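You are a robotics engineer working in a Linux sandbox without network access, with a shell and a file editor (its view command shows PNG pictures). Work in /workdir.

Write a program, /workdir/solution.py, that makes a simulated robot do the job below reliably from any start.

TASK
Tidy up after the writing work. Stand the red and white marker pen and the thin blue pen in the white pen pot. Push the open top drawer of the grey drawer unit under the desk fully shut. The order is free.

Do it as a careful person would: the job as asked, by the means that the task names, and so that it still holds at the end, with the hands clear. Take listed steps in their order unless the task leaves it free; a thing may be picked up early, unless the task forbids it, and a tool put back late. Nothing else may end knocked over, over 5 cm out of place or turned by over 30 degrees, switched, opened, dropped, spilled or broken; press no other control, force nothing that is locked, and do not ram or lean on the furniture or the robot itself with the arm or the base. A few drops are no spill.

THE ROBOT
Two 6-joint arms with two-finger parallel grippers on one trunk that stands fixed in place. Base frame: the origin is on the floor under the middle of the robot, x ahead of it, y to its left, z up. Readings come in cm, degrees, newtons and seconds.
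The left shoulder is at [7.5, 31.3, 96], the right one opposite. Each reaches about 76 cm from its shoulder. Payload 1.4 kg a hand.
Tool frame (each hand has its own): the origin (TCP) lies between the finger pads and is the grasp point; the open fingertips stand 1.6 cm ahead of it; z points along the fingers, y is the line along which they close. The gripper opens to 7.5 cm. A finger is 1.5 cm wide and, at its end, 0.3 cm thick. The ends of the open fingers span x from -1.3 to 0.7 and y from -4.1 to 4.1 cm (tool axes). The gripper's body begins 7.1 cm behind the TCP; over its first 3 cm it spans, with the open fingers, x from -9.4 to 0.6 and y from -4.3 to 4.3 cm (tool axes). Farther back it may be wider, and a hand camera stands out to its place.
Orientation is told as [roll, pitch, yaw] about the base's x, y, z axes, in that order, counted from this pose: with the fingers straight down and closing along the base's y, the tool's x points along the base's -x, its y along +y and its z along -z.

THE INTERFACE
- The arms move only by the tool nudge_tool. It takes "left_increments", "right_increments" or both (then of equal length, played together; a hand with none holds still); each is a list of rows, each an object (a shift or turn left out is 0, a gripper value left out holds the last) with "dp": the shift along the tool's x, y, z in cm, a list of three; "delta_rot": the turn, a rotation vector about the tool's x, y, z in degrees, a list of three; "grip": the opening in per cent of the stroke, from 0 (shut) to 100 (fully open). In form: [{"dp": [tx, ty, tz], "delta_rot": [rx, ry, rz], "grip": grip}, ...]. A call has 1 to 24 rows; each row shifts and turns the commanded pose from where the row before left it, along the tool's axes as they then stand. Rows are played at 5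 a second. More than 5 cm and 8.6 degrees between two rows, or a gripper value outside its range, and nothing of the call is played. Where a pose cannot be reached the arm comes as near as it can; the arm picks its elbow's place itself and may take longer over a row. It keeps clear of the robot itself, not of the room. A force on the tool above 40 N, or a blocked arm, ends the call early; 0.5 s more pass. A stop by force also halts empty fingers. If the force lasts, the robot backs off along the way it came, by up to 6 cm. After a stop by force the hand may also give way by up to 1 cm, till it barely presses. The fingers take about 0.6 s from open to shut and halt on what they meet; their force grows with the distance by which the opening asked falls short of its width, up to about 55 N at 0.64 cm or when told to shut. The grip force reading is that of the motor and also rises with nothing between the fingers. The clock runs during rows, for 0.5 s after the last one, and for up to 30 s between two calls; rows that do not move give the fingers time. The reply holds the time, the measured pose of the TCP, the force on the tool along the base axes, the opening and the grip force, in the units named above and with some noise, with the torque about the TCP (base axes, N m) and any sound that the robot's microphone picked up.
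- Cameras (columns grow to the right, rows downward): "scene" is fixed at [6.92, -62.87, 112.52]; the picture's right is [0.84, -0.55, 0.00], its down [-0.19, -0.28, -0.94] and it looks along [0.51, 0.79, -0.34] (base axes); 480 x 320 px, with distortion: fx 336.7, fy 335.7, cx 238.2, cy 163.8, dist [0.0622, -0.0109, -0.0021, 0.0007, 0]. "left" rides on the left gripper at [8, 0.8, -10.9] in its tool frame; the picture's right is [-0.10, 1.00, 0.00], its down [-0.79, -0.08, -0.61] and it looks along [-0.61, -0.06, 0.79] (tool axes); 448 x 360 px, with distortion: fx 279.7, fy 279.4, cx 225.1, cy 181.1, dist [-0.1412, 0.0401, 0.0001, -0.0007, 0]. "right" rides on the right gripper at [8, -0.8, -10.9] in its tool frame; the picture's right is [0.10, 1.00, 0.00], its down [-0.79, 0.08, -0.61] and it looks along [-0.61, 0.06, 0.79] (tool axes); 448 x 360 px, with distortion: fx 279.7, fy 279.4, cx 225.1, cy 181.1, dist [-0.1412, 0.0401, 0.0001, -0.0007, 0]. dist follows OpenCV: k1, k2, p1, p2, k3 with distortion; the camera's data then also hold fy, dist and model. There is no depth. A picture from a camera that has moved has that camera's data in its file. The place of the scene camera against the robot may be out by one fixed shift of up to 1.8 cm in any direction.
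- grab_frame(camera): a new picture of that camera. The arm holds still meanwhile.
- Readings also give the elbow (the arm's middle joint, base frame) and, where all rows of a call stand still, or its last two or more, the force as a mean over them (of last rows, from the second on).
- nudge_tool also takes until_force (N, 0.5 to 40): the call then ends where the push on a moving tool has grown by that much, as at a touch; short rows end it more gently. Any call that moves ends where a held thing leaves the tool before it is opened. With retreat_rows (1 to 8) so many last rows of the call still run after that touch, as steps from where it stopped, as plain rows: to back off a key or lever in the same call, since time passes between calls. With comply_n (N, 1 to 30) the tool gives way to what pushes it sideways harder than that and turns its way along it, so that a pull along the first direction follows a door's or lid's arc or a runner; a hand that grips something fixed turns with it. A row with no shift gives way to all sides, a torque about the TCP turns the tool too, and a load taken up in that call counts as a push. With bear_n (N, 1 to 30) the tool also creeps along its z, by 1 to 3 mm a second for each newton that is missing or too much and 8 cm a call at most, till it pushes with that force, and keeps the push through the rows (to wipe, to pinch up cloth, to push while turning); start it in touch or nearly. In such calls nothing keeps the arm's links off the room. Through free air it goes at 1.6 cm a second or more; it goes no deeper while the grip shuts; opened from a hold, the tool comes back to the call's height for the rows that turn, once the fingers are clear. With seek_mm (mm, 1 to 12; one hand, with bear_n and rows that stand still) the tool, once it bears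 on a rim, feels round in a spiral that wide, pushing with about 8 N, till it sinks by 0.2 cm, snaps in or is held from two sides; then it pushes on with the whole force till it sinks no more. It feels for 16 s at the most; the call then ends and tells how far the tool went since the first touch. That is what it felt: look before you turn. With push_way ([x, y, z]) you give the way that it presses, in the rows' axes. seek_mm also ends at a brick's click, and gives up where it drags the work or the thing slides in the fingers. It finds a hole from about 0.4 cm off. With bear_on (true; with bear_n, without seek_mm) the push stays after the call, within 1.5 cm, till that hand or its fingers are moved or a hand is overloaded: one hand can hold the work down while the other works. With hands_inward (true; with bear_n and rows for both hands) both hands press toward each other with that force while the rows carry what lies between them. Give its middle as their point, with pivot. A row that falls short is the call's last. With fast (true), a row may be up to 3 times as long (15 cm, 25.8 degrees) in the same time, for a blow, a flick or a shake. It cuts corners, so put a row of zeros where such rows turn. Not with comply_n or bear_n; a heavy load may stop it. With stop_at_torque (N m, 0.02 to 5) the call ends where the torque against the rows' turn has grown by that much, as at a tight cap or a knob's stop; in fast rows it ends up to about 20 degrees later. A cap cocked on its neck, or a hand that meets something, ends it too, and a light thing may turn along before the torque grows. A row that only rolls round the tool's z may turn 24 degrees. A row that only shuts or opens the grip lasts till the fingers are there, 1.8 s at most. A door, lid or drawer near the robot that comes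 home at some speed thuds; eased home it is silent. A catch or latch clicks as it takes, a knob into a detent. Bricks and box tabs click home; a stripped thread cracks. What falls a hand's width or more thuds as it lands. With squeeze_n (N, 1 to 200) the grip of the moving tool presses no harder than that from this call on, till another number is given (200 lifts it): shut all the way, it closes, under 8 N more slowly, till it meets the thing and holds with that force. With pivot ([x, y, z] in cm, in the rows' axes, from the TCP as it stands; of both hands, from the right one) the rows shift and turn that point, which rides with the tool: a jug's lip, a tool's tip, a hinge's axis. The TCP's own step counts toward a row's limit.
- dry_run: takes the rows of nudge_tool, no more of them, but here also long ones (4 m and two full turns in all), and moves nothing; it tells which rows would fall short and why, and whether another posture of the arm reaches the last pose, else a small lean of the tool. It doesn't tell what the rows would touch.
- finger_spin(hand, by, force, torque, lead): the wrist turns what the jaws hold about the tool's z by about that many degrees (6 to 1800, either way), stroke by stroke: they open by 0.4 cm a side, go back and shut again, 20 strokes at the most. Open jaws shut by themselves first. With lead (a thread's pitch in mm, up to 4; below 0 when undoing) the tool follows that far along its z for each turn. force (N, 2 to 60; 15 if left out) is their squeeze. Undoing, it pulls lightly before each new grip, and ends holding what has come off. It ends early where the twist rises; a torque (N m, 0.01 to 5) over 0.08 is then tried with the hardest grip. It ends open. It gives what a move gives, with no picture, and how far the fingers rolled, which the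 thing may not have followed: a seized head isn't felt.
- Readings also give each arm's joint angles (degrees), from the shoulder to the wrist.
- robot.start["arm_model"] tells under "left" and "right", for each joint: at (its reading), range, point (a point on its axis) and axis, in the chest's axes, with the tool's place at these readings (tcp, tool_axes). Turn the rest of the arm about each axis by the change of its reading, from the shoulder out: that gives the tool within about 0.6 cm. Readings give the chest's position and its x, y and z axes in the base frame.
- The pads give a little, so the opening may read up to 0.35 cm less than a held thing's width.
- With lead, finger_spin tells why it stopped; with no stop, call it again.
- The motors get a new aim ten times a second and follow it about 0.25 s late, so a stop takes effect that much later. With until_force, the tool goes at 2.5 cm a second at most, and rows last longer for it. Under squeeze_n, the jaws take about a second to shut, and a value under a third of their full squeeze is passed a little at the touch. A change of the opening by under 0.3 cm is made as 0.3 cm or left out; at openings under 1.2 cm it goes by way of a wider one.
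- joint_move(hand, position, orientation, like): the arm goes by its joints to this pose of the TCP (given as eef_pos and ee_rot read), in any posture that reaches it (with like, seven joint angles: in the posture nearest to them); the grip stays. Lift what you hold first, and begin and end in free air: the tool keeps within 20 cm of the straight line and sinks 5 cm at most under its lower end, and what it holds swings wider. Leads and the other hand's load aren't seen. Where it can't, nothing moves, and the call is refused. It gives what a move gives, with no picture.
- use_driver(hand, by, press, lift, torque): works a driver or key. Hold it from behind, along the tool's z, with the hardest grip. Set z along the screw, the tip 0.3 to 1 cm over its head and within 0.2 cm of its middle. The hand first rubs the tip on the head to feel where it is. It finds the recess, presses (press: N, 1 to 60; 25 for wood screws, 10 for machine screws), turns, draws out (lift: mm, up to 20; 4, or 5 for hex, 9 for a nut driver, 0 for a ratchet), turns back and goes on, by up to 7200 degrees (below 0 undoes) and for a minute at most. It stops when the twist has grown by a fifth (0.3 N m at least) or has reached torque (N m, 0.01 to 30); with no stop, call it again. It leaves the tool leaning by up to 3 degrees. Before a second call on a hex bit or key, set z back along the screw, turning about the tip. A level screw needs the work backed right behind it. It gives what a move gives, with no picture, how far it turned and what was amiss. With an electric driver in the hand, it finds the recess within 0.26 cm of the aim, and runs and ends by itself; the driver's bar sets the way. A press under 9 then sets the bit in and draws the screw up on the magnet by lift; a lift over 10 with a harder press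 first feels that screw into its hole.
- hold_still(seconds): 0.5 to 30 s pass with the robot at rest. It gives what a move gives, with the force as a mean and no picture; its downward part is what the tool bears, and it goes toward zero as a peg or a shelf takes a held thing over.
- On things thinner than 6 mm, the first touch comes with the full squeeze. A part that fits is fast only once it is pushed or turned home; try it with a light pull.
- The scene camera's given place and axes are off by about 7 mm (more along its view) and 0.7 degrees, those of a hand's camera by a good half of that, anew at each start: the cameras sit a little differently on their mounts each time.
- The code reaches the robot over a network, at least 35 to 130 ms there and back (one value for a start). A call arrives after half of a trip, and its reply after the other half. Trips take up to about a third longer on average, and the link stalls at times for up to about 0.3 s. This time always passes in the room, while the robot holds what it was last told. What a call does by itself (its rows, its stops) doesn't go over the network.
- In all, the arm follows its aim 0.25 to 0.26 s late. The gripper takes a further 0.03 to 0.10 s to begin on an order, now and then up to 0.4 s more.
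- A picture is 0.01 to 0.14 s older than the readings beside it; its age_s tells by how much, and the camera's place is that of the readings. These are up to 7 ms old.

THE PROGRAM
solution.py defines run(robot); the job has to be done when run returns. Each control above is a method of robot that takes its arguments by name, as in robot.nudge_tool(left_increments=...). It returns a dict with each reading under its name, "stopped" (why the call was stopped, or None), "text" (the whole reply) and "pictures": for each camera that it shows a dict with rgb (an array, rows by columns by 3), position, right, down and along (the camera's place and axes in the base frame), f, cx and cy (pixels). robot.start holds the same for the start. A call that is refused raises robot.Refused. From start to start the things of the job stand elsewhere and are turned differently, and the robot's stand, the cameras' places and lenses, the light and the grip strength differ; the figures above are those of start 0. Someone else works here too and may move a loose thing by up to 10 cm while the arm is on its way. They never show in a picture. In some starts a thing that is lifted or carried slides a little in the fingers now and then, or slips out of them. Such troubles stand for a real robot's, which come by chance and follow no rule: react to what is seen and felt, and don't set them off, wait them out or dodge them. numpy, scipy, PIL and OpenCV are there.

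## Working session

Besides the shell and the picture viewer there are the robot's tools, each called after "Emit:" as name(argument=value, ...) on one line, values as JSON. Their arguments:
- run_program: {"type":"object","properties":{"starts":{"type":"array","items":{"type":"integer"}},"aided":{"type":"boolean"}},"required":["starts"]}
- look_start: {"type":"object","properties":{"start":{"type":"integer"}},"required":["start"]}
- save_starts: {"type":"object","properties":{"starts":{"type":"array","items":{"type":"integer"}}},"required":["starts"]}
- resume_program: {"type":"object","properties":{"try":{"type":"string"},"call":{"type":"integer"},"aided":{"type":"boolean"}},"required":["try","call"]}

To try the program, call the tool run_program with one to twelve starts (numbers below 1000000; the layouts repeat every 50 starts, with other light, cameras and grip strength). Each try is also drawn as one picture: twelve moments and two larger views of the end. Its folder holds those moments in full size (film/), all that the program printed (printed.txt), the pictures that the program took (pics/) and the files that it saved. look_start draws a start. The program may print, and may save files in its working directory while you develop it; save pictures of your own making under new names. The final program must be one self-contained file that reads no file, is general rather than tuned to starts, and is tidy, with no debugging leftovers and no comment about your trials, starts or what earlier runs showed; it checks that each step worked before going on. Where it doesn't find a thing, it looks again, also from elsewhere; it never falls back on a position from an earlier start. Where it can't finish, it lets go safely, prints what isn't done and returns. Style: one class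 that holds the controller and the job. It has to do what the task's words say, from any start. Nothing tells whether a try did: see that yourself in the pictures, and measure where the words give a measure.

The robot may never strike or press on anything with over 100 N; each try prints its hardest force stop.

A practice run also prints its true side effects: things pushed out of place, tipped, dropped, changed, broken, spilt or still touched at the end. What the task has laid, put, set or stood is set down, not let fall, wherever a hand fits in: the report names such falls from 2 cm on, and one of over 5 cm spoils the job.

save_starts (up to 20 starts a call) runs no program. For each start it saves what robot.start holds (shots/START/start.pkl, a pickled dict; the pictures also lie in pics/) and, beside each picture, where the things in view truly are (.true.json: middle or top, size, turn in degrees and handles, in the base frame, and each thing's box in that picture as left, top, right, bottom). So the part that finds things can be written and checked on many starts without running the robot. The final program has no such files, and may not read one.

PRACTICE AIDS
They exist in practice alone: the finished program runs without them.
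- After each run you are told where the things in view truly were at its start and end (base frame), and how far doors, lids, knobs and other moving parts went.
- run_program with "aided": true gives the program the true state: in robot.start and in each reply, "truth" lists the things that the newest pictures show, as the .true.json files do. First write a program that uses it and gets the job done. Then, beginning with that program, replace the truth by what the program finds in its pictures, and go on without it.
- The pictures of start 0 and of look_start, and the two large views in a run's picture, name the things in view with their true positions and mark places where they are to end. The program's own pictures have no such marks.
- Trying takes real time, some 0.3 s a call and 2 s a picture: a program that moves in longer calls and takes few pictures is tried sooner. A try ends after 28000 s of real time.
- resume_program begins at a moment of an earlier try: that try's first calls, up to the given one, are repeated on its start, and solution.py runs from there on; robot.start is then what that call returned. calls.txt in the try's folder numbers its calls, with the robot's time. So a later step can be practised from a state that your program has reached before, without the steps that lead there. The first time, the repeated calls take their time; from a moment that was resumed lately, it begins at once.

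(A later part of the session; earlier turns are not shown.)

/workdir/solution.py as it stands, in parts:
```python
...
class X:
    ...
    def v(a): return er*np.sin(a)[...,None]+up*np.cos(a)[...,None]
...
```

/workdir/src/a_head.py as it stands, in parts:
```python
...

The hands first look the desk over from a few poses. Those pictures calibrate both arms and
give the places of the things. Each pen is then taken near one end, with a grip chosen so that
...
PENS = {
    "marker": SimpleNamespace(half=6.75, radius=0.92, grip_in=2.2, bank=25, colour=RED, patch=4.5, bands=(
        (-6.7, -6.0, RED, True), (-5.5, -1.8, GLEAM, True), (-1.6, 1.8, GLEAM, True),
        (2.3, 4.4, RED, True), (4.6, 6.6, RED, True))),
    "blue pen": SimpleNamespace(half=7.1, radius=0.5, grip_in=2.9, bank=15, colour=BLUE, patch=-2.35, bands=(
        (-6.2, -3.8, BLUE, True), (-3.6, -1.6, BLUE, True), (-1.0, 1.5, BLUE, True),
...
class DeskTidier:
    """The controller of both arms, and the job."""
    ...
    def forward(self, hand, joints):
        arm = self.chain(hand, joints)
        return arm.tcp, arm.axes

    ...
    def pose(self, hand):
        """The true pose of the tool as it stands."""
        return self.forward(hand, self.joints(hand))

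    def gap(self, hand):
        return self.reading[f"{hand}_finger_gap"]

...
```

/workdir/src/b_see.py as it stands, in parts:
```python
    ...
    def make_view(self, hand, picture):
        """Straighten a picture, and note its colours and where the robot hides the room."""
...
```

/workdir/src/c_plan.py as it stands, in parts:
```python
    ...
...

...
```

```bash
            joints = (corners[:, :-1, None] + shares * np.diff(corners, axis=1)[:, :, None]).reshape(count, -1, 6)
            tcp = self.forward(hand, joints)[0]
            wanted = np.minimum(3.0, np.minimum(ends[0] + 0.2 * np.linalg.norm(tcp - tcp[:, :1], axis=-1),
                                                ends[1] + 0.2 * np.linalg.norm(tcp - tcp[:, -1:], axis=-1)))
            lack = np.maximum(wanted - room_along(joints), 0).max(1)
            cost = 200 * lack + np.linalg.norm(np.diff(corners, axis=1), axis=-1).sum(1)
            if best is None or cost.min() < best[0]:
                best = cost.min(), lack[cost.argmin()], corners[cost.argmin()]
            if best[1] < 0.2:
                break
        return best[2][1:] if best[1] < 1.2 else None

    def plan_view(self, hand, targets, steepness, busy, across=None):
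        """Postures from which the hand's camera sees the targets, the best first.

        They keep clear of the other arm's busy postures, and the first of these hides no target.
        The camera looks down by about the given steepness, and along the direction across if it can.
        """
        middle, other = np.mean(targets, 0), OTHER[hand]
        axes = Rotation.from_quat(self.random.standard_normal((30000, 4))).as_matrix()
        axes = axes[(axes @ CAMERA_AIM)[:, 2] < -0.2]
        eyes = middle - self.random.uniform(20, 50, (len(axes), 1)) * (axes @ CAMERA_AIM)
        joints = self.inverse(hand, eyes - axes @ CAMERA_PLACE, axes)
        joints = np.vstack([self.joints(hand), joints[self.joint_margin(hand, joints) > 1]])
        tcp, axes = self.forward(hand, joints)
        eyes = tcp + axes @ CAMERA_PLACE
        local = (targets - eyes[:, None]) @ axes
        pitch = np.degrees(np.arctan2(-local[..., 0], local[..., 2]))
        yaw = np.degrees(np.arcsin(self.unit(local)[..., 1]))
        sight = self.unit(middle - eyes)
        cost = ((np.maximum(np.abs(pitch - 21) - 12, 0) + np.maximum(np.abs(yaw) - 25, 0)) ** 2).mean(1) / 20
        cost += ((np.degrees(np.arcsin(-sight[:, 2])) - steepness) / 15) ** 2 + np.linalg.norm(middle - eyes, axis=1) / 12
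        moved = np.linalg.norm(joints - joints[0], axis=1)
        cost += moved / 150 + 1.5 * (moved > 0)
        if across is not None:
            cost += 4 * (1 - np.abs(self.unit(sight * (1, 1, 0)) @ across))
        centres, radii = self.spheres(hand, joints, self.gap(hand))
        cost += 3 * self.lacking(self.clearance(hand, joints, self.gap(hand)), 8, 3)
        cost += 3 * self.lacking((self.arm_distance(other, centres, [*busy, self.joints(other)]) - radii).min(-1), 12, 5)
        cost += 3 * self.lacking(centres[:, :, 2].min(1) - self.desk - POT_HEIGHT, 6, 3)
        cost += 3 * self.lacking(45 - np.abs(centres[:, :, 1]).max(1), 0, -6)
        centres, radii = (values[FINGER_SPHERES:] for values in self.spheres(other, busy[0], STROKE / 2))
        for target in targets:
            miss = (self.segment_distance(centres, eyes[:, None], target) - radii).min(1)
            cost += np.clip(2 - miss, 0, 3)
        order = np.argsort(cost)[:4]
        return joints[order[np.isfinite(cost[order])]]

    def grip_poses(self, name, places, grips):
        """Tool poses that pinch a lying pen with the fingertips on the desk, and hover poses over them.

        A grip is (end of the pen, side, tilt, bank about the pen, skew against it).
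        """
        pen = PENS[name]
        end, side, tilt, bank, skew = grips.T[..., None]
        free, tilt = -end * self.level(places[..., 3]), np.radians(tilt)
        x, z = side * (free * np.cos(tilt) + UP * np.sin(tilt)), free * np.sin(tilt) - UP * np.cos(tilt)
        axes = self.turn(skew * UP) @ self.turn(bank * free) @ np.stack([x, np.cross(z, x), z], -1)
        corners = 0.85 * np.abs(axes[:, 2, 0]) + (pen.radius + 0.3) * np.abs(axes[:, 2, 1])
        beyond = (corners - pen.radius) / axes[:, 2, 2]
        pinch = places[..., :3] + pen.radius * UP - (pen.half - pen.grip_in) * free
        tcp = pinch + beyond[:, None] * axes[..., 2] - axes @ FINGERTIP
        return tcp, axes, tcp + HOVER * UP + 4 * side * free

    def rate_grips(self, hand, name, places, grips):
        """The cost of each grip on a pen that lies at these places."""
        tcp, axes, hover = self.grip_poses(name, places, grips)
        way = np.stack([tcp, tcp + 4 * UP, (tcp + 4 * UP + hover) / 2, hover], 1)
        gap = 2 * PENS[name].radius + OPENING
        cost = self.rate(hand, self.inverse(hand, way, axes[:, None]), lambda joints: 8 * self.lacking(
            self.clearance(hand, joints, gap, without=[name], on_desk=True).min(1), 2.5, 0.3))
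        _, _, tilt, bank, skew = grips.T
        return cost + (np.maximum(np.abs(tilt) - 15, 0) / 25) ** 2 + 4 * (bank / PENS[name].bank) ** 2 + (skew / 12) ** 2

    @staticmethod
    def hold_of(hand, name, end, side, tilt):
        """Where a pen sits in the tool's frame after a grip: its free tip, and the way toward that tip."""
        pen, tilt = PENS[name], np.radians(tilt)
        way = np.array([side * np.cos(tilt), 0, np.sin(tilt)])
        pinch = FINGERTIP - (pen.radius - 0.85 * abs(np.sin(tilt))) / np.cos(tilt) * UP
        return SimpleNamespace(hand=hand, name=name, end=end, grip=(end, side, np.degrees(tilt)), way=way,
                               tip=pinch + (2 * pen.half - pen.grip_in) * way)

    def entry_tips(self, entries, depths):
        """Where a pen's tip is at these depths below the rim, for entries (x, y off the middle, lean, its azimuth)."""
        drift = self.level(entries[:, 3]) * np.tan(np.radians(entries[:, 2:3])) / 2
        mouth = self.pot + np.column_stack([entries[:, :2], np.full(len(entries), POT_HEIGHT)])
        return mouth[:, None] - depths[..., None] * UP - np.maximum(depths, 0)[..., None] * drift[:, None]

    def plan_entries(self, name):
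        """For each lean of a pen, the entry that keeps it farthest from the wall and the other pen, and its cost."""
        leans = [(0, 0)] + list(itertools.product((7, 14, 20), range(0, 360, 30)))
        offsets = np.vstack([np.zeros((1, 3))] + [size * self.level(np.arange(0, 360, 30)) for size in (1.0, 1.8)])
        entries = np.array([(*offset[:2], *lean) for lean in leans for offset in offsets])
        lean = np.radians(entries[:, 2:3])
        upward = UP * np.cos(lean) + self.level(entries[:, 3]) * np.sin(lean)
        tips = self.entry_tips(entries, np.array([0.1, 3, 6, POT_HEIGHT - POT_FLOOR - 1]))
        shafts = tips[:, :, None] + np.linspace(0, 10.5, 8)[:, None] * upward[:, None, None]
        local = shafts - self.pot
        wall = np.where(local[..., 2] < POT_HEIGHT + 0.5, POT_INSIDE - np.hypot(local[..., 0], local[..., 1]), np.inf)
        wall -= PENS[name].radius
        cost = 3 * self.lacking(wall[:, 0].min(1), 2.5, 0.5) + 2 * self.lacking(wall.min((1, 2)), 1.5, -0.3)
        for other in set(self.standing) - {name}:
            apart = self.obstacles(shafts)[other].min((1, 2)) - PENS[name].radius
            cost += 4 * self.lacking(np.maximum(apart, -1), 1, -1)
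        cost = (cost + (entries[:, 2] / 12) ** 2).reshape(len(leans), -1)
        chosen = np.arange(len(leans)) * len(offsets) + cost.argmin(1)
        return entries[chosen], upward[chosen], cost.min(1)

    def plan_insertion(self, held, entries, near=None):
        """The best way to stand a held pen in the pot: its cost, and the postures over the rim and at the floor."""
        entries, upward, cost = entries
        index, spin, short = self.grid(np.arange(len(entries)), np.arange(0, 360, 10.0), np.array([0, 1.4]))
        down = -upward[index]
        closing = self.unit(np.cross(self.level(spin), down))
        axes = (np.stack([down, closing, np.cross(down, closing)], -1)
                @ np.array([held.way, (0, 1, 0), np.cross(held.way, (0, 1, 0))]))
        depths = np.column_stack([np.full(len(index), -2.5), np.full(len(index), 3.0), POT_HEIGHT - POT_FLOOR - short])
        tcp = self.entry_tips(entries[index], depths) - (axes @ held.tip)[:, None]
        joints = self.inverse(held.hand, tcp, axes[:, None])
        gap = 2 * PENS[held.name].radius + OPENING / 2

        def crowding(rows):
            hard = self.clearance(held.hand, rows, gap, without=[held.name, *self.standing]).min(1)
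            centres, radii = self.spheres(held.hand, rows, gap)
            room = self.obstacles(centres)
            return 5 * self.lacking(hard, 1.5, -0.3) + sum(
                6 * self.lacking(np.maximum((room[name] - radii).min((1, 2)), -1.5), 1.5, -1.5)
                for name in set(self.standing) - {held.name})

        cost = cost[index] + 1.5 * short + self.rate(held.hand, joints, crowding)
        best = (cost + (0 if near is None else np.linalg.norm(joints[:, 0] - near, axis=1) / 25)).argmin()
        return SimpleNamespace(cost=cost[best], joints=joints[best], tcp=tcp[best], axes=axes[best], short=short[best])

    def insertion_costs(self, name):
        """What it costs to stand a pen in the pot from each hold of each hand."""
        entries = self.plan_entries(name)
        return {(hand, *hold): self.plan_insertion(self.hold_of(hand, name, 1, *hold), entries).cost
                for hand in HANDS for hold in HOLDS}

    def plan_grip(self, name):
        """The best hand and grip for a lying pen, as (hand, grip), or None.

        A grip from which the pen cannot well be stood in the pot counts as one that lays it down anew.
        """
        onward = self.insertion_costs(name)
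        relay = min(min(onward.values()), 50) + RELAY_COST
        banks = np.linspace(-1.2, 1.2, 13) * PENS[name].bank
        grips = np.array([(end, *hold, bank, skew) for end in (-1, 1) for hold in HOLDS for bank in banks
                          for skew in (0, -12, 12, -24, 24, -36, 36)], float)
        costs = np.array([self.rate_grips(hand, name, self.lying[name], grips)
                          + [min(onward[hand, side, tilt], relay) for _, side, tilt, _, _ in grips] for hand in HANDS])
        costs += [[sum(3 * np.exp(-np.abs(grip - failed).sum() / 15) for failed in self.failed[hand, name])
                   for grip in grips] for hand in HANDS]
        hand, grip = np.unravel_index(costs.argmin(), costs.shape)
        return (HANDS[hand], grips[grip]) if np.isfinite(costs.min()) else None

    def plan_relay(self):
        """Where to lay the held pen so that a new grip can stand it in the pot: cost, place and grip."""
        held, pen = self.held, PENS[self.held.name]
        x, y, azimuth = self.grid(self.edge + np.arange(6, 21, 2.5), np.arange(-36, 37, 6.0), np.arange(0, 360, 15.0))
        places = np.column_stack([x, y, np.full(len(x), self.desk), azimuth])
        shafts = places[:, None, :3] + np.linspace(-1, 1, 5)[:, None] * pen.half * self.level(azimuth)[:, None]
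        room = self.obstacles(shafts + 0.1 * UP)
        apart = np.min([values.min(1) for name, values in room.items() if name != "desk"], 0)
        cost = 2 * self.lacking(apart, 8, 3.5) + 2 * self.lacking(shafts[..., 0].min(1) - self.edge, 7, 2.5)
        cost += np.linalg.norm(places[:, :2] - self.pose(held.hand)[0][:2], axis=1) / 20
        grips = np.array([(*held.grip, bank, 0) for bank in np.linspace(-0.8, 0.8, 5) * pen.bank])
        laying = np.array([self.rate_grips(held.hand, held.name, places, np.tile(grip, (len(places), 1)))
                           for grip in grips])
        cost += laying.min(0) / 2
        keep = np.argsort(cost)[:500]
        onward = self.insertion_costs(held.name)
        regrip = np.min([onward[hand, side, tilt] + self.rate_grips(hand, held.name, places[keep], np.tile(
            (end, side, tilt, bank * pen.bank, 0), (len(keep), 1)))
            for hand, side, tilt in sorted(onward, key=onward.get)[:6] for end in (-1, 1) for bank in (-0.5, 0, 0.5)], 0)
        best = keep[(cost[keep] + np.minimum(regrip, 100)).argmin()]
        return SimpleNamespace(cost=cost[best] + regrip[keep == best][0], place=places[best],
                               grip=grips[laying[:, best].argmin()], possible=np.isfinite(cost[best]))

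    def plan_push(self):
        """A hand, and its postures that push the drawer's face beside the handle from open to beyond shut."""
        count, shifts = 4000, np.linspace(-4, LONGEST_PUSH, 11)
        first = self.random.uniform((-60, 10, -100), (60, 75, 100), (count, 3))
        last = self.random.uniform((-35, 50, -60), (35, 90, 60), (count, 3))
        angles = first[:, None] + np.clip(shifts / 26, 0, 1)[:, None] * (last - first)[:, None]
        axes = Rotation.from_euler("ZYZ", (angles * (1, -1, 1) + (0, 180, 0)).reshape(-1, 3), degrees=True)
        axes = axes.as_matrix().reshape(count, -1, 3, 3)
        aside = self.random.choice((-1, 1), count) * self.random.uniform(HANDLE_HALF_WIDTH + 3.5, FRONT_HALF_WIDTH - 4, count)
        tips = self.drawer - 4 * UP + np.stack(np.broadcast_arrays(shifts, aside[:, None], 0), -1)
        plans = []
        for hand in HANDS:
            def crowding(rows):
                centres, radii = self.spheres(hand, rows, 0)
                drawer = self.drawer_distance(centres - np.outer(np.maximum(shifts, 0), (1, 0, 0))[:, None]) - radii
                return (5 * self.lacking(self.clearance(hand, rows, 0, without=["drawer"]).min(1), 5, 0.5)
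                        + 3 * self.lacking(drawer[..., FINGER_SPHERES:].min((1, 2)), 4, 0.5)
                        + 3 * self.lacking(drawer[..., TIP_SPHERES:FINGER_SPHERES].min((1, 2)), 0.8, -0.6))

            joints = self.inverse(hand, tips - axes @ FINGERTIP, axes)
            cost = self.rate(hand, joints, crowding) + np.linalg.norm(last - first, axis=1) / 60
            cost += 4 * (1 - axes[:, -1, 0, 2])
            plans.append((cost.min(), hand, joints[cost.argmin()]))
        cost, hand, joints = min(plans, key=lambda plan: plan[0])
        return (hand, joints) if np.isfinite(cost) else None
EOF
cat > src/d_job.py <<'EOF'

    # ------------------------------------------------------------------ moving

    def send(self, hand, rows, **options):
        """Play rows on one arm. Returns why they were cut short, or None."""
        for first in range(0, len(rows), 24):
            self.reading = self.robot.nudge_tool(**{f"{hand}_increments": rows[first:first + 24]}, **options)
            reason = self.reading["stopped"] or ("a pose was out of reach" if "short" in self.reading["text"] else None)
            if reason:
                self.command[hand], self.aim[hand], self.trim[hand] = self.read_pose(hand), self.joints(hand), np.zeros(6)
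                return reason
        return None

    def follow(self, hand, waypoints, pace=1.0, grip=None, **options):
        """Move through true joint angles. Returns why the move was cut short, or None."""
        corners = np.vstack([self.inverse(hand, *self.command[hand]),
                             np.atleast_2d(waypoints) - self.joint_error[hand] + self.trim[hand]])
        corners[1:] = np.clip(corners[1:], JOINT_LOW - 3, JOINT_HIGH + 3)
        shares = np.linspace(0, 1, 40, endpoint=False)[:, None]
        joints = np.vstack([start + shares * (end - start) for start, end in zip(corners, corners[1:])] + [corners[-1]])

        def steps(tcp, axes):
            return (np.einsum("nji,nj->ni", axes[:-1], np.diff(tcp, axis=0)),
                    Rotation.from_matrix(np.swapaxes(axes[:-1], 1, 2) @ axes[1:]).as_rotvec(degrees=True))

        shifts, turns = steps(*self.forward(hand, joints))
        effort = np.max([np.linalg.norm(shifts, axis=1) / 4, np.linalg.norm(turns, axis=1) / 7,
                         np.abs(np.diff(joints, axis=0)).max(1) / 5], 0) / pace + 1e-6
        effort = np.concatenate([[0], np.cumsum(effort)])
        marks = np.linspace(0, effort[-1], int(effort[-1]) + 2)
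        tcp, axes = self.forward(hand, np.column_stack([np.interp(marks, effort, column) for column in joints.T]))
        tcp[0], axes[0] = self.command[hand]
        rows = [{"dp": shift.tolist(), "delta_rot": turn.tolist()} for shift, turn in zip(*steps(tcp, axes))]
        if grip is not None:
            rows[0]["grip"] = 100 * grip / STROKE
        self.command[hand], self.aim[hand] = (tcp[-1], axes[-1]), np.atleast_2d(waypoints)[-1]
        return self.send(hand, rows, **options)

    def move(self, hand, waypoints, pace=1.0, grip=None):
        """Move through true joint angles; a stop or a lost pen ends the present step."""
        reason = self.follow(hand, waypoints, pace, grip)
        if self.held and self.gap(self.held.hand) < PENS[self.held.name].radius:
            name, self.held = self.held.name, None
            raise RuntimeError(f"the {name} has left the fingers")
        if reason:
            raise RuntimeError(f"the {hand} arm was stopped: {reason}")

    def glide(self, hand, tcp, axes=None, pace=0.4):
        """Move the tool along a straight line."""
        start, start_axes = self.forward(hand, self.aim[hand])
        shares = np.linspace(0, 1, 7)[1:, None]
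        turn = Rotation.from_matrix(start_axes.T @ (start_axes if axes is None else axes)).as_rotvec(degrees=True)
        self.move(hand, self.inverse(hand, start + shares * (tcp - start), start_axes @ self.turn(shares * turn)), pace)

    def travel(self, hand, goal, grip=None):
        """Go to a posture by a clear way."""
        if np.abs(goal - self.joints(hand)).max() < 0.5 and grip is None:
            return
        waypoints = self.plan_path(hand, goal)
        if waypoints is None:
            raise RuntimeError(f"the {hand} arm finds no clear way")
        self.trim[hand] = np.zeros(6)
        self.move(hand, waypoints, 0.7 if self.held and self.held.hand == hand else 1.0, grip)

    def settle(self, hand):
        """Make up for the distance by which the soft joints have stopped short of their aim."""
        for _ in range(3):
            if np.linalg.norm(self.forward(hand, self.aim[hand])[0] - self.pose(hand)[0]) < 0.3:
                return
            self.trim[hand] = np.clip(self.trim[hand] + 0.9 * (self.aim[hand] - self.joints(hand)), -4, 4)
            self.move(hand, self.aim[hand], 0.3)

    def touch_down(self, hand, tcp, depth):
        """Lower the tool to a place and on, by depth at most, until it stalls. Returns how far above it ends."""
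        self.glide(hand, tcp, pace=0.2)
        for lower in np.arange(0.6, depth + 0.01, 0.6):
            before = self.pose(hand)[0][2]
            self.glide(hand, tcp - lower * UP, pace=0.15)
            if before - self.pose(hand)[0][2] < 0.2:
                break
        return self.pose(hand)[0][2] - tcp[2]

    def rise(self, hand, height):
        """Lift the tool straight up, as far as the arm reaches."""
        tcp, axes = self.forward(hand, self.aim[hand])
        heights = tcp + np.linspace(0, height, 7)[:, None] * UP
        reached = np.cumprod(self.joint_margin(hand, self.inverse(hand, heights, axes))[1:] > -2).sum()
        if reached:
            self.glide(hand, heights[reached])

    def set_fingers(self, hand, *gaps, **options):
        self.send(hand, [{"grip": 100 * min(gap / STROKE, 1)} for gap in gaps], **options)

    def rest(self, hand):
        self.travel(hand, REST * MIRROR[hand] + self.joint_error[hand])

    def watch(self, hand, targets, steepness, busy=(), across=None):
        """Bring a hand's camera to where it sees the targets, if it can."""
        busy = list(busy) or [self.joints(OTHER[hand])]
        for posture in self.plan_view(hand, np.array(targets), steepness, busy, across):
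            if self.plan_path(hand, posture) is not None:
                self.travel(hand, posture)
                return
        self.rest(hand)

    # ------------------------------------------------------------------ looking about

    def survey(self):
        """Look the desk over with both hands, calibrate the arms and find the things."""
        views = []
        for scatter in (0, 4):
            for hand in reversed(HANDS):
                for posture in (DRAWER_VIEW, *DESK_VIEWS):
                    posture = posture + self.random.uniform(-scatter, scatter, 6) * (1, 0.3, 0.3, 0.3, 2, 3)
                    self.move(hand, posture * MIRROR[hand] + self.joint_error[hand], grip=STROKE)
                    views.append(self.look(hand))
                self.move(hand, REST * MIRROR[hand] + self.joint_error[hand])
            meeting = self.calibrate(views)
            pot, drawer = self.find_pot(views, 1.0), None
            if pot:
                self.pot, self.desk = pot.place, pot.place[2]
            drawer = self.find_drawer(views[::len(DESK_VIEWS) + 1])
            if meeting > 200 and pot and drawer:
                break
        self.aim = {hand: self.joints(hand) for hand in HANDS}
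        self.edge, self.drawer = self.find_edge(views), drawer and drawer.place
        self.find_pens(views, 0.4)

    def find_pens(self, views, height_spread=0.0):
        """Search the views for the pens whose places are not known."""
        for name in self.missing():
            found = self.find_lying(views, name, height_spread)
            if found:
                self.lying[name] = found.place

    def missing(self):
        return [name for name in PENS if name not in self.pen_axes() and not (self.held and self.held.name == name)]

    def free_hands(self):
        return [hand for hand in HANDS if not (self.held and self.held.hand == hand)]

    def inspect_pot(self, hands):
        """Look into the pot from above and note which pens stand in it."""
        views = []
        for hand in hands:
            self.watch(hand, [self.pot + 2 * UP, self.pot + (POT_HEIGHT + 3) * UP], 65)
            views.append(self.look(hand))
        self.track_pot(views)
        if self.pot is None:
            return
        for name in PENS:
            if name not in self.lying and not (self.held and self.held.name == name):
                found = self.find_standing(views, name)
                self.standing.pop(name, None)
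                if found:
                    self.standing[name] = tuple(rows[0] for rows in self.standing_axes(name, found.place[None]))

    def search(self):
        """Look from pose after pose for whatever has gone from its place."""
        views = []
        for hand in self.free_hands():
            self.rest(hand)
        for hand in self.free_hands():
            for posture in DESK_VIEWS[::-1]:
                posture = posture * MIRROR[hand] + self.joint_error[hand]
                if self.plan_path(hand, posture) is None or self.arm_distance(
                        OTHER[hand], self.pose(hand)[0], self.joints(OTHER[hand])) < 0:
                    continue
                self.travel(hand, posture)
                views.append(self.look(hand))
                if len(views) % 2 == 0 or len(views) == len(DESK_VIEWS):
                    if self.pot is None:
                        found = self.find_pot(views)
                        self.pot = found and found.place
                    self.find_pens(views)
                    if self.pot is not None and not self.missing():
                        self.rest(hand)
                        return
            self.rest(hand)
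        if self.pot is not None:
            self.inspect_pot(self.free_hands())

    # ------------------------------------------------------------------ the job

    def shut_drawer(self):
        """Push the drawer's face with shut fingers until it goes no farther."""
        plan = self.plan_push()
        if plan is None:
            raise RuntimeError("the drawer is out of reach")
        hand, postures = plan
        stations = self.forward(hand, postures)[0][:, 0]
        self.travel(hand, postures[0], grip=0)
        self.settle(hand)
        reached, stalls = self.pose(hand)[0][0], 0
        for _ in range(8):
            ahead = postures[stations > min(reached + 1, stations[-2])]
            self.follow(hand, ahead, 0.25, until_force=PUSH + 5 * stalls)
            stalls = stalls + 1 if self.pose(hand)[0][0] < reached + 0.4 else 0
            reached = max(reached, self.pose(hand)[0][0])
            if stalls == 2:
                break
        tcp, axes = self.pose(hand)
        self.drawer[0] = (tcp + axes @ FINGERTIP)[0]
        self.drawer_shut = stalls == 2 and self.edge < self.drawer[0] and reached < stations[-1] - 1
        self.move(hand, postures[stations < reached - 2][::-1][:5], 0.6)
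        self.rest(hand)

    def pick_up(self, name):
        """Hover over a lying pen, look again, and take it."""
        plan = self.plan_grip(name)
        if plan is None:
            raise RuntimeError(f"the {name} is out of reach")
        (hand, grip), pen = plan, PENS[name]
        planned, pot = self.lying[name], self.pot
        tcp, axes, hover = (rows[0] for rows in self.grip_poses(name, planned, grip[None]))
        busy = list(self.inverse(hand, np.array([hover, tcp]), axes))
        self.watch(OTHER[hand], [pot, pot + POT_HEIGHT * UP], 45, busy)
        self.travel(hand, busy[0], grip=2 * pen.radius + OPENING + abs(grip[4]) / 30)

        views = [self.look(hand), self.look(OTHER[hand])]
        self.track_pot(views)
        self.track_lying(views, name)
        if self.pot is None or name not in self.lying:
            return
        place = self.lying[name]
        if (max(np.linalg.norm(place[:2] - planned[:2]), np.linalg.norm(self.pot - pot)) > 2.5
                or np.cos(np.radians(place[3] - planned[3])) < 0.97):
            return
        tcp, axes, _ = (rows[0] for rows in self.grip_poses(name, place, grip[None]))
        self.glide(hand, tcp + 4 * UP, axes)
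        self.glide(hand, tcp + 2.5 * UP)
        self.settle(hand)
        self.failed[hand, name].append(grip)
        if self.touch_down(hand, tcp, 2.4) > 1.6:
            raise RuntimeError(f"the fingers met something over the {name}")
        self.set_fingers(hand, 2 * pen.radius + 1.0, 2 * pen.radius + 1.0)
        self.set_fingers(hand, 0, 0, squeeze_n=SQUEEZE)
        del self.lying[name]
        if not 2 * pen.radius - 0.5 < self.gap(hand) < 2 * pen.radius + 0.7:
            self.set_fingers(hand, 2 * pen.radius + OPENING, 2 * pen.radius + OPENING)
            raise RuntimeError(f"the fingers missed the {name}")
        self.held = self.hold_of(hand, name, *grip[:3])
        self.rise(hand, 7)
        self.failed[hand, name].pop()

    def let_go(self):
        """Open the fingers a little and draw them up from the pen."""
        hand, width = self.held.hand, 2 * PENS[self.held.name].radius
        self.held = None
        self.set_fingers(hand, *(width + np.array([0.4, 0.9, 1.5, 1.5, 1.5])))
        self.rise(hand, HOVER)

    def lay_down(self, relay):
        """Lay the held pen on the desk."""
        hand, name = self.held.hand, self.held.name
        tcp, axes, hover = (rows[0] for rows in self.grip_poses(name, relay.place, relay.grip[None]))
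        busy = list(self.inverse(hand, np.array([hover, tcp]), axes))
        self.watch(OTHER[hand], [relay.place[:3], self.pot + POT_HEIGHT / 2 * UP], 50, busy)
        self.travel(hand, self.inverse(hand, tcp + 4 * UP, axes))
        self.settle(hand)
        self.touch_down(hand, tcp, 2.4)
        self.let_go()
        self.lying[name] = relay.place
        self.relays[name] += 1

    def stand_in_pot(self, plan):
        """Bring the held pen over the pot, correct by what the other hand sees, lower it to the floor and let go."""
        held = self.held
        hand, other = held.hand, OTHER[held.hand]
        for _ in range(5):
            self.watch(other, [self.pot + 2 * UP, self.pot + POT_HEIGHT * UP, plan.tcp[0] - 2 * UP], 30, plan.joints,
                       plan.axes[:, 1])
            self.travel(hand, plan.joints[0])
            self.settle(hand)
            view = self.look(other)
            self.track_pot([view])
            self.measure_held(view)
            if self.pot is None:
                return
            plan = self.plan_insertion(held, self.plan_entries(held.name), self.joints(hand))
            if not np.isfinite(plan.cost):
                return
            tcp, axes = self.pose(hand)
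            if np.linalg.norm(plan.tcp[0] - tcp) < 2 and np.trace(plan.axes.T @ axes) > 2.9:
                break
        else:
            raise RuntimeError(f"the {held.name} does not come to rest over the pot")
        self.glide(hand, plan.tcp[0], plan.axes)
        self.glide(hand, plan.tcp[0] - 1.2 * UP)
        self.settle(hand)
        self.glide(hand, plan.tcp[1], pace=0.2)
        above = self.pose(hand)[0][2] - plan.tcp[1][2]
        if above < 1.8:
            above = self.touch_down(hand, plan.tcp[2], 0.6 if plan.short else 1.8) + plan.short
            pot = self.pot
            self.track_pot([self.look(other)])
            if above < 2.6 and self.pot is not None and np.linalg.norm(self.pot - pot) < 2:
                self.let_go()
                self.rest(hand)
                self.inspect_pot([other])
                return
        self.glide(hand, plan.tcp[0])
        raise RuntimeError(f"the {held.name} did not go down into the pot")

    def deliver(self):
        """Stand the held pen in the pot, or lay it down for a better grip."""
        plan = self.plan_insertion(self.held, self.plan_entries(self.held.name))
        if plan.cost > RELAY_COST * (1 + self.relays[self.held.name]):
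            relay = self.plan_relay()
            if relay.possible and (relay.cost + 1 < plan.cost or not np.isfinite(plan.cost)):
                self.lay_down(relay)
                return
        if not np.isfinite(plan.cost):
            raise RuntimeError(f"the {self.held.name} cannot be brought to the pot")
        self.stand_in_pot(plan)

    def back_off(self):
        """Lift whatever hand is low over the desk."""
        for hand in HANDS:
            tcp = self.pose(hand)[0]
            if self.desk - 2 < tcp[2] < self.desk + HOVER + (4 if self.held else 0):
                self.rise(hand, 8)

    def next_step(self):
        """Do whatever is next. Returns True once everything is done and has been seen to be."""
        if not self.drawer_shut and self.drawer is not None and self.pushes < 3:
            self.pushes += 1
            self.shut_drawer()
        elif self.pot is None:
            self.search()
        elif self.held:
            self.deliver()
        elif self.missing():
            self.search()
        elif self.lying:
            self.pick_up(min(self.lying, key=lambda name: (self.tries[name] // 3, list(PENS).index(name))))
        else:
            self.inspect_pot(HANDS)
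            return len(self.standing) == len(PENS)
        return False

    def run(self):
        self.survey()
        for _ in range(30):
            try:
                if self.next_step():
                    break
            except RuntimeError as setback:
                print(f"Setback: {setback}.")
                self.back_off()
        for hand in HANDS:
            self.rest(hand)
        undone = [f"the {name} is not in the pot" for name in PENS if name not in self.standing]
        undone += [] if self.drawer_shut else ["the drawer is not shut"]
        print("Not done: " + "; ".join(undone) + "." if undone else "Done: both pens stand in the pot, the drawer is shut.")


def run(robot):
    DeskTidier(robot).run()
EOF
python3 - <<'EOF'
import os; os.chdir('/workdir')
a=open('src/a_head.py').read()
a=a.replace("        self.held = None\n","""        self.held = None
        self.drawer_shut = False
        self.pushes = 0
        self.tries = Counter()
        self.relays = Counter()
        self.failed = defaultdict(list)
""").replace("import itertools\n","import itertools\nfrom collections import Counter, defaultdict\n")
open('src/a_head.py','w').write(a)
EOF
cat > off3.py <<'EOF'
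import sys,time,types,numpy as np
from util import load_start
np.set_printoptions(precision=1,suppress=True,linewidth=200)
src=''.join(open(f'src/{n}.py').read() for n in ('a_head','b_see','c_plan','d_job')); M=types.ModuleType('m'); exec(compile(src,'all','exec'),M.__dict__)
def setup(s):
    d,th=load_start(s); T=M.DeskTidier(types.SimpleNamespace(start=d))
    h=th['top drawer unit drawer']['handles'][0]; T.drawer=np.array([h[0]+3.3,h[1],57]); T.edge=h[0]+16.3
    T.pot=np.r_[th['pen pot']['centre'][:2],76.]
    for n,k in (('marker','marker pen'),('blue pen','pen')): T.lying[n]=np.r_[th[k]['centre'][:2],76,th[k]['yaw']]
    return T
if __name__=='__main__':
  for s in map(int,sys.argv[1:] or range(40)):
    T=setup(s); t=time.time()
    for n in M.PENS:
        on=T.insertion_costs(n); p=T.plan_grip(n)
        if p is None: print(s,n,'NO GRIP'); continue
        h,g=p; gc=T.rate_grips(h,n,T.lying[n],g[None])[0]; T.held=T.hold_of(h,n,*g[:3]); place=T.lying.pop(n)
        ins=T.plan_insertion(T.held,T.plan_entries(n)); o=f'{s:2d} {n:8s} {h:5s} {g} gc {gc:.1f} ins {ins.cost:.1f} lean {np.degrees(np.arccos(-(ins.axes@T.held.way)[2])):.0f} short {ins.short} best {min(on.values()):.1f}'
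        if ins.cost>M.RELAY_COST:
            T.pose=lambda h:(place[:3],None); r=T.plan_relay(); del T.pose; o+=f' RELAY {r.cost:.1f} {r.place} {r.grip}'
        print(o,f'{time.time()-t:.1f}s'); T.held=None
        if n=='marker':
            m,d=T.standing_axes(n,np.array([[*(2.7*T.level(np.array(s*47.+180))[:2]),s*47.,1]])); T.standing[n]=(m[0],d[0])
EOF
python3 off3.py
```

```text
 0 marker   left  [ 1.  1.  0. 10.  0.] gc 0.6 ins 0.5 lean 0 short 0.0 best 0.3 3.1s
 0 blue pen right [-1. -1. 40.  6. 12.] gc 3.1 ins 3.7 lean 14 short 0.0 best 1.4 6.1s
 1 marker   left  [-1.  1. 10.  0.  0.] gc 0.0 ins 0.3 lean 0 short 0.0 best 0.2 3.5s
 1 blue pen right [-1. -1. 25.  0.  0.] gc 0.2 ins 1.9 lean 0 short 0.0 best 1.4 6.8s
 2 marker   left  [-1.  1. 10. 15.  0.] gc 1.4 ins 0.3 lean 0 short 0.0 best 0.3 1.9s
 2 blue pen right [  1.   1.  20. -12.   0.] gc 2.6 ins 2.1 lean 7 short 0.0 best 1.6 3.9s
 3 marker   left  [  1.   1. -10.   0.   0.] gc 0.0 ins 2.2 lean 14 short 0.0 best 0.3 2.9s
 3 blue pen right [ 1.  1. 20.  0.  0.] gc 0.0 ins 1.5 lean 0 short 0.0 best 1.5 5.8s
 4 marker   left  [-1.  1. 10.  0.  0.] gc 0.0 ins 0.3 lean 0 short 0.0 best 0.3 2.3s
 4 blue pen right [ 1. -1. 25.  0.  0.] gc 0.2 ins inf lean 0 short 0.0 best 1.4 RELAY 2.8 [ 49.5   6.   76.  270. ] [ 1. -1. 25.  0.  0.] 5.9s
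 5 marker   left  [-1. -1. 35. -5.  0.] gc 1.1 ins 0.2 lean 0 short 0.0 best 0.2 3.2s
 5 blue pen left  [ 1. -1. 35.  0.  0.] gc 1.0 ins 1.4 lean 0 short 0.0 best 1.4 6.4s
 6 marker   left  [ 1.  1. 10.  0.  0.] gc 0.0 ins 0.3 lean 0 short 0.0 best 0.2 3.0s
 6 blue pen right [ 1.  1. 30. -9. 12.] gc 2.8 ins 1.5 lean 0 short 0.0 best 1.4 6.0s
 7 marker   left  [-1. -1. 35.  0.  0.] gc 0.6 ins 0.2 lean 0 short 0.0 best 0.2 2.9s
 7 blue pen right [-1. -1. 35.  0.  0.] gc 0.6 ins 3.9 lean 14 short 0.0 best 1.4 5.7s
 8 marker   left  [-1.  1.  0. -5.  0.] gc 0.2 ins 0.5 lean 0 short 0.0 best 0.3 2.0s
 8 blue pen right [1. 1. 0. 3. 0.] gc 0.2 ins 1.9 lean 0 short 0.0 best 1.5 4.1s
 9 marker   left  [-1.  1. 20.  0.  0.] gc 0.1 ins 0.3 lean 0 short 0.0 best 0.2 2.8s
 9 blue pen right [ 1.  1. 20.  0.  0.] gc 0.0 ins 1.5 lean 0 short 0.0 best 1.4 5.7s
10 marker   left  [-1. -1. 40. -5.  0.] gc 1.2 ins 0.7 lean 7 short 0.0 best 0.3 2.9s
10 blue pen right [ 1. -1. 35.  0.  0.] gc 0.6 ins 1.6 lean 0 short 0.0 best 1.5 6.2s
11 marker   left  [ 1.  1. 10.  5.  0.] gc 0.2 ins 0.3 lean 0 short 0.0 best 0.3 3.1s
11 blue pen left  [-1. -1. 35. -3.  0.] gc 0.8 ins 2.5 lean 7 short 0.0 best 1.5 6.0s
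12 marker   left  [-1. -1. 35.  0.  0.] gc 0.6 ins 0.2 lean 0 short 0.0 best 0.2 3.2s
12 blue pen left  [ 1. -1. 35.  0.  0.] gc 0.6 ins 1.4 lean 0 short 0.0 best 1.4 6.6s
13 marker   left  [-1.  1. 10. 15.  0.] gc 1.5 ins 0.3 lean 0 short 0.0 best 0.2 3.4s
13 blue pen right [-1.  1.  0. -6.  0.] gc 0.9 ins 2.3 lean 0 short 0.0 best 1.4 6.7s
14 marker   left  [-1.  1. 10.  0.  0.] gc 0.1 ins 0.3 lean 0 short 0.0 best 0.2 3.3s
14 blue pen right [-1.  1. 20.  0.  0.] gc 0.0 ins 1.6 lean 0 short 0.0 best 1.4 6.6s
15 marker   left  [  1.   1.  20. -10.   0.] gc 0.8 ins 0.3 lean 0 short 0.0 best 0.3 2.0s
15 blue pen right [-1. -1. 35. -3.  0.] gc 1.0 ins inf lean 0 short 0.0 best 1.5 RELAY 2.6 [ 59.5 -18.   76.   75. ] [-1. -1. 35.  0.  0.] 5.2s
16 marker   left  [ -1.   1. -10. -20. -12.] gc 3.6 ins 2.2 lean 14 short 0.0 best 0.3 1.8s
16 blue pen right [-1. -1. 25.  0.  0.] gc 0.2 ins inf lean 0 short 0.0 best 1.5 RELAY 2.3 [ 54.5 -12.   76.   90. ] [-1. -1. 25.  0.  0.] 4.7s
17 marker   left  [-1. -1. 35.  0.  0.] gc 0.6 ins 0.2 lean 0 short 0.0 best 0.2 2.5s
17 blue pen left  [ 1. -1. 25.  6.  0.] gc 1.1 ins 1.8 lean 0 short 0.0 best 1.4 5.1s
18 marker   left  [ 1.  1. 10.  0. 12.] gc 1.0 ins 0.3 lean 0 short 0.0 best 0.3 2.2s
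18 blue pen left  [ 1. -1. 35.  0.  0.] gc 0.6 ins 4.0 lean 14 short 0.0 best 1.5 4.4s
19 marker   left  [-1. -1. 35.  0.  0.] gc 0.6 ins 0.4 lean 0 short 0.0 best 0.2 3.2s
19 blue pen right [-1. -1. 25.  0.  0.] gc 0.2 ins 2.2 lean 7 short 0.0 best 1.4 6.4s
20 marker   left  [-1. -1. 35.  0.  0.] gc 0.6 ins 0.2 lean 0 short 0.0 best 0.2 3.0s
20 blue pen right [-1. -1. 25.  0.  0.] gc 0.2 ins 6.7 lean 14 short 0.0 best 1.5 RELAY 2.0 [ 57. -12.  76. 315.] [-1. -1. 25.  0.  0.] 7.8s
21 marker   left  [-1.  1. 10.  0.  0.] gc 0.0 ins 0.3 lean 0 short 0.0 best 0.3 3.2s
21 blue pen left  [ 1. -1. 35. -9.  0.] gc 2.1 ins 1.9 lean 7 short 0.0 best 1.4 6.2s
22 marker   left  [ 1.  1. 30.  5.  0.] gc 0.5 ins 0.3 lean 0 short 0.0 best 0.2 3.1s
22 blue pen left  [-1.  1.  0. -3.  0.] gc 0.2 ins 1.6 lean 0 short 0.0 best 1.5 6.3s
23 marker   left  [-1. -1. 35.  0.  0.] gc 0.6 ins 0.2 lean 0 short 0.0 best 0.2 3.2s
23 blue pen right [  1.  -1.  40.  -3. -12.] gc 2.2 ins 1.8 lean 7 short 0.0 best 1.4 6.5s
24 marker   left  [ -1.   1.   0. -25. -12.] gc 5.2 ins 0.2 lean 0 short 0.0 best 0.2 3.2s
24 blue pen right [ -1.   1.  30.  -6. -12.] gc 2.4 ins 1.5 lean 0 short 0.0 best 1.4 6.8s
25 marker   left  [ 1.  1. 20.  5.  0.] gc 0.2 ins 0.3 lean 0 short 0.0 best 0.3 2.8s
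25 blue pen right [ 1.  1. 20.  0.  0.] gc 0.0 ins 1.5 lean 0 short 0.0 best 1.4 5.7s
26 marker   left  [-1.  1.  0. 10.  0.] gc 0.8 ins 0.5 lean 0 short 0.0 best 0.3 2.6s
26 blue pen right [-1. -1. 10.  0.  0.] gc 0.0 ins inf lean 0 short 0.0 best 1.5 RELAY 1.8 [ 57. -18.  76.  75.] [-1. -1. 10.  0.  0.] 6.4s
27 marker   left  [-1.  1.  0.  0.  0.] gc 0.0 ins 0.5 lean 0 short 0.0 best 0.3 3.8s
27 blue pen right [-1. -1. 25.  3.  0.] gc 0.3 ins inf lean 0 short 0.0 best 1.5 RELAY 2.3 [ 59.5 -18.   76.   75. ] [-1. -1. 25.  0.  0.] 8.3s
28 marker   left  [ -1.   1. -10.   0.   0.] gc 0.0 ins 2.2 lean 14 short 0.0 best 0.3 2.7s
28 blue pen right [-1.  1. 20.  0.  0.] gc 0.0 ins 2.0 lean 0 short 0.0 best 1.5 5.4s
29 marker   left  [-1.  1. 30.  0.  0.] gc 0.7 ins 0.3 lean 0 short 0.0 best 0.2 3.5s
29 blue pen right [-1. -1. 25.  0.  0.] gc 0.2 ins 2.2 lean 7 short 0.0 best 1.4 6.6s
30 marker   left  [-1. -1. 35.  0.  0.] gc 0.6 ins 1.1 lean 7 short 0.0 best 0.3 2.9s
30 blue pen left  [-1. -1. 40. -3.  0.] gc 1.2 ins 1.9 lean 7 short 0.0 best 1.4 5.7s
31 marker   left  [-1.  1. 30. 15. 12.] gc 3.2 ins 0.3 lean 0 short 0.0 best 0.3 3.1s
31 blue pen right [ -1.   1.  20. -18. -12.] gc 6.9 ins 1.6 lean 0 short 0.0 best 1.5 6.2s
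32 marker   left  [ 1.  1. 10.  0.  0.] gc 0.0 ins 0.3 lean 0 short 0.0 best 0.3 2.8s
32 blue pen right [ 1. -1. 45. 18. 36.] gc 18.3 ins 6.8 lean 20 short 0.0 best 1.4 RELAY 3.1 [ 59.5 -18.   76.  255. ] [ 1. -1. 45.  0.  0.] 7.3s
33 marker   left  [-1. -1. 40.  0.  0.] gc 1.0 ins 1.3 lean 7 short 0.0 best 0.3 2.8s
33 blue pen right [-1.  1. 20.  0.  0.] gc 0.0 ins 1.5 lean 0 short 0.0 best 1.5 5.6s
34 marker   left  [  1.   1. -10.   0.   0.] gc 0.0 ins 0.9 lean 7 short 0.0 best 0.2 3.2s
34 blue pen right [-1.  1. 20.  0.  0.] gc 0.0 ins 1.6 lean 0 short 0.0 best 1.4 6.4s
35 marker   left  [ 1.  1. 30. 10. 12.] gc 2.2 ins 0.3 lean 0 short 0.0 best 0.3 2.9s
35 blue pen right [-1. -1. 35.  0.  0.] gc 0.6 ins 2.4 lean 7 short 0.0 best 1.5 5.7s
36 marker   left  [ 1.  1.  0. 25. 12.] gc 5.2 ins 0.6 lean 0 short 0.0 best 0.2 3.2s
36 blue pen right [ 1. -1. 25. -3.  0.] gc 0.3 ins 2.8 lean 7 short 0.0 best 1.4 6.3s
37 marker   left  [ 1.  1. 10.  0.  0.] gc 0.0 ins 0.3 lean 0 short 0.0 best 0.2 3.3s
37 blue pen right [ -1.   1. -10.   0.   0.] gc 0.0 ins 3.9 lean 14 short 0.0 best 1.4 6.8s
38 marker   left  [ 1. -1. 35.  0.  0.] gc 0.6 ins 1.0 lean 7 short 0.0 best 0.3 2.8s
38 blue pen left  [ 1.  1. 30.  0.  0.] gc 0.4 ins 1.5 lean 0 short 0.0 best 1.5 6.3s
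39 marker   left  [-1.  1. 10.  0.  0.] gc 0.2 ins 0.3 lean 0 short 0.0 best 0.3 3.1s
39 blue pen right [  1.   1. -10.   9.   0.] gc 1.4 ins 3.8 lean 7 short 1.4 best 1.4 5.9s
```

```bash
cd /workdir && cat > src/z_dev.py <<'EOF'


# ---- development tracing
import pickle as _pk, traceback as _tb, copy as _cp
np.set_printoptions(precision=1, suppress=True, linewidth=220)
_LOG = []
_NAMES = {"marker": "marker pen", "blue pen": "pen"}
def _short(v):
    if isinstance(v, SimpleNamespace):
        if hasattr(v, "rgb"): return f"<{v.hand}>"
        return "{" + " ".join(f"{k}={_short(x)}" for k, x in v.__dict__.items() if k not in ("axes", "joints")) + "}"
    if isinstance(v, (list, tuple)): return "(" + ",".join(_short(x) for x in v) + ")" if len(v) < 6 else f"[{len(v)}]"
    if isinstance(v, np.ndarray): return str(v).replace("\n", "") if v.size < 10 else f"arr{v.shape}"
    if isinstance(v, float): return f"{v:.2f}"
    return str(v)
def _wrap(name, after=None, before=False):
    f = getattr(DeskTidier, name)
    def g(self, *a, **k):
        if before: print(f"[{self.reading['clock']:.0f}] >> {name} {_short([x for x in a if isinstance(x, str)])}")
        r = f(self, *a, **k)
        if after: print(f"   {name}: {after(self, r, *a, **k)}")
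        return r
    setattr(DeskTidier, name, g)
def _state(T):
    return _cp.deepcopy({k: v for k, v in T.__dict__.items() if k not in ("robot", "reading", "truth")})
def _look(self, hand):
    r = self.robot.grab_frame(camera=hand)
    self.truth = {**getattr(self, "truth", {}), **{t["name"]: t for t in r.get("truth", [])}} if isinstance(r.get("truth", []), list) else {t["name"]: t for t in r["truth"]["things"]}
    _LOG.append((hand, r["pictures"][hand], {k: v for k, v in self.reading.items() if k != "pictures"}, _state(self), dict(self.truth)))
    if self.edge is not None: print(f"   look #{len(_LOG) - 1} {hand}")
    return self.make_view(hand, r["pictures"][hand])
DeskTidier.look = _look
def _tr(T, n):
    t = getattr(T, "truth", {}).get(n)
    return "" if not t else f" TRUE {t['centre']} {t.get('yaw')}"
def _h(T, hand):
    return f"tcp {T.pose(hand)[0]} off {T.pose(hand)[0] - T.forward(hand, T.aim[hand])[0]} F {T.reading[hand + '_contact_force']} gap {T.gap(hand)} gf {T.reading[hand + '_gripper_force']}"
for _n in ("shut_drawer", "pick_up", "lay_down", "stand_in_pot", "search", "inspect_pot", "let_go"): _wrap(_n, before=True)
_wrap("survey", lambda T, r: f"pot {T.pot}{_tr(T, 'pen pot')} edge {T.edge} drawer {T.drawer} " + " ".join(f"{n} {p}{_tr(T, _NAMES[n])}" for n, p in T.lying.items()))
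_wrap("calibrate", lambda T, r, v: f"{r} {T.joint_error['left']} {T.joint_error['right']}")
_wrap("plan_grip", lambda T, r, n: _short(r))
_wrap("plan_relay", lambda T, r: _short(r))
_wrap("track_pot", lambda T, r, v: f"{T.pot}{_tr(T, 'pen pot')}")
_wrap("track_lying", lambda T, r, v, n: f"{T.lying.get(n)}{_tr(T, _NAMES[n])}")
_wrap("find_standing", lambda T, r, v, n: f"{n} {_short(r)}{_tr(T, _NAMES[n])}")
def _mh(T, r, v):
    tcp, axes = T.pose(T.held.hand); n = T.hold_of(T.held.hand, T.held.name, *T.held.grip)
    return f"{r} dtip {T.held.tip - n.tip} swing {np.degrees(np.arcsin(np.cross(n.way, T.held.way)[1])):.0f} middle {tcp + axes @ (T.held.tip - PENS[T.held.name].half * T.held.way)} up {-(axes @ T.held.way) * 57}{_tr(T, _NAMES[T.held.name])}"
_wrap("measure_held", _mh)
_wrap("touch_down", lambda T, r, h, *a: f"{r:.2f} {_h(T, h)}")
_wrap("set_fingers", lambda T, r, h, *a, **k: _h(T, h))
_send = DeskTidier.send
def _send2(self, hand, rows, **o):
    r = _send(self, hand, rows, **o)
    if r or "until_force" in o: print(f"   send {hand} {len(rows)} rows {o} -> {r} {_h(self, hand)}")
    return r
DeskTidier.send = _send2
_run = run
def run(robot):
    try: _run(robot)
    except Exception: print(_tb.format_exc()[-1200:])
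    finally: _pk.dump(_LOG, open("log.pkl", "wb"))
EOF
cat > build.sh <<'EOF'
#!/bin/sh
cd /workdir; cat src/a_head.py src/b_see.py src/c_plan.py src/d_job.py > solution.py
[ "$1" = final ] || cat src/z_dev.py >> solution.py
python3 -c "import ast;ast.parse(open('solution.py').read())" && wc -l solution.py
EOF
chmod +x build.sh; ./build.sh
```

```text
1346 solution.py
```

Emit:
run_program(starts=[1], aided=true)

```text
start 1: the program ran to its end; ended at 1698 s after 800 calls; force stops 0; side effects: none; picture: runs/006_start1/film.png
truly, at the start (base frame, cm): marker pen middle [45.7, 13.1, 76.9], turned -86.0 degrees; pen pot middle [53.2, -6.1, 80.9], turned -166.0 degrees; pen middle [55.1, -17.5, 76.5], turned 25.0 degrees; top drawer unit drawer middle [51.3, -1.0, 50.3], slid to 28.0 (shut 0.0, open 45.5); bench video light middle [36.0, -64.6, 99.7], turned -36.0 degrees; memory stick cap middle [73.9, 20.3, 76.5], turned -85.0 degrees; memory stick cap middle [73.9, 15.8, 76.5], turned -85.0 degrees; memory stick middle [76.2, 20.5, 76.5], turned -85.0 degrees; memory stick middle [76.2, 16.0, 76.5], turned -85.0 degrees; water bottle middle [81.0, -22.0, 86.6], turned -90.0 degrees; lid middle [81.0, -22.0, 97.0], turned -90.0 degrees; cd case middle [82.0, 32.0, 76.5], turned -91.0 degrees; music disc middle [82.5, 32.0, 76.5], turned -91.0 degrees; cd case lid middle [82.7, 32.0, 76.9], turned to -0.0 degrees (shut 0.0, open 175.0)
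truly, at the end (base frame, cm): marker pen middle [52.0, -7.8, 83.2], turned 55.0 degrees; pen pot middle [53.2, -6.1, 80.9], turned -166.0 degrees; pen middle [51.9, -4.5, 83.1], turned -27.0 degrees; top drawer unit drawer middle [79.3, -1.0, 50.3], slid to -0.0 (shut 0.0, open 45.5); bench video light middle [36.0, -64.6, 99.7], turned -36.0 degrees; lid middle [81.0, -22.0, 97.0], turned -90.0 degrees; memory stick cap middle [73.9, 20.3, 76.5], turned -85.0 degrees
truly, parts that move: top drawer unit drawer slides from 0 (shut) to 455 (open) mm: 280 at the start, -0 to 280 on the way, -0 at the end; cd case lid turns from 0 (shut) to 175 (open) degrees: -0 at the start, -0 to -0 on the way, -0 at the end
 #265 left
   look #266 left
   look #267 right
   look #268 right
   look #269 right
   look #270 right
   look #271 right
[1438] >> inspect_pot ()
   look #272 left
   look #273 right
   track_pot: [54.  -6.8 76.2] TRUE [53.2, -6.1, 80.9] -166.0
   find_standing: marker None TRUE [52.0, -7.8, 83.2] 55.0
   find_standing: blue pen {place=[  1.3   0.8 133.4  -1. ] fit=0.77 worst=0.35 seen=1.00} TRUE [51.9, -4.5, 83.1] -27.0
[1448] >> search ()
   look #274 left
   look #275 left
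   look #276 left
   look #277 left
   look #278 left
   look #279 right
   look #280 right
   look #281 right
   look #282 right
   look #283 right
[1500] >> inspect_pot ()
   look #284 left
   look #285 right
   track_pot: [53.9 -6.8 76.2] TRUE [53.2, -6.1, 80.9] -166.0
   find_standing: marker None TRUE [52.0, -7.8, 83.2] 55.0
   find_standing: blue pen {place=[ -0.7  -2.6 167.7   1. ] fit=0.76 worst=0.22 seen=1.00} TRUE [51.9, -4.5, 83.1] -27.0
[1509] >> search ()
   look #286 left
   look #287 left
   look #288 left
   look #289 left
   look #290 left
   look #291 right
   look #292 right
   look #293 right
   look #294 right
   look #295 right
[1562] >> inspect_pot ()
   look #296 left
   look #297 right
   track_pot: [53.9 -6.9 76.2] TRUE [53.2, -6.1, 80.9] -166.0
   find_standing: marker None TRUE [52.0, -7.8, 83.2] 55.0
   find_standing: blue pen {place=[  4.  -0. 134.  -1.] fit=0.84 worst=0.45 seen=1.00} TRUE [51.9, -4.5, 83.1] -27.0
[1570] >> search ()
   look #298 left
   look #299 left
   look #300 left
   look #301 left
   look #302 left
   look #303 right
   look #304 right
   look #305 right
   look #306 right
   look #307 right
[1621] >> inspect_pot ()
   look #308 left
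   look #309 right
   track_pot: [54.1 -6.9 76.2] TRUE [53.2, -6.1, 80.9] -166.0
   find_standing: marker None TRUE [52.0, -7.8, 83.2] 55.0
   find_standing: blue pen {place=[  1.5  -3.9 135.5  -1. ] fit=0.76 worst=0.23 seen=1.00} TRUE [51.9, -4.5, 83.1] -27.0
[1629] >> search ()
   look #310 left
   look #311 left
   look #312 left
   look #313 left
   look #314 left
   look #315 right
   look #316 right
   look #317 right
   look #318 right
   look #319 right
[1681] >> inspect_pot ()
   look #320 left
   look #321 right
   track_pot: [54.1 -7.  76.2] TRUE [53.2, -6.1, 80.9] -166.0
   find_standing: marker None TRUE [52.0, -7.8, 83.2] 55.0
   find_standing: blue pen {place=[  2.3   0.9 135.2  -1. ] fit=0.83 worst=0.56 seen=1.00} TRUE [51.9, -4.5, 83.1] -27.0
Not done: the marker is not in the pot.
```

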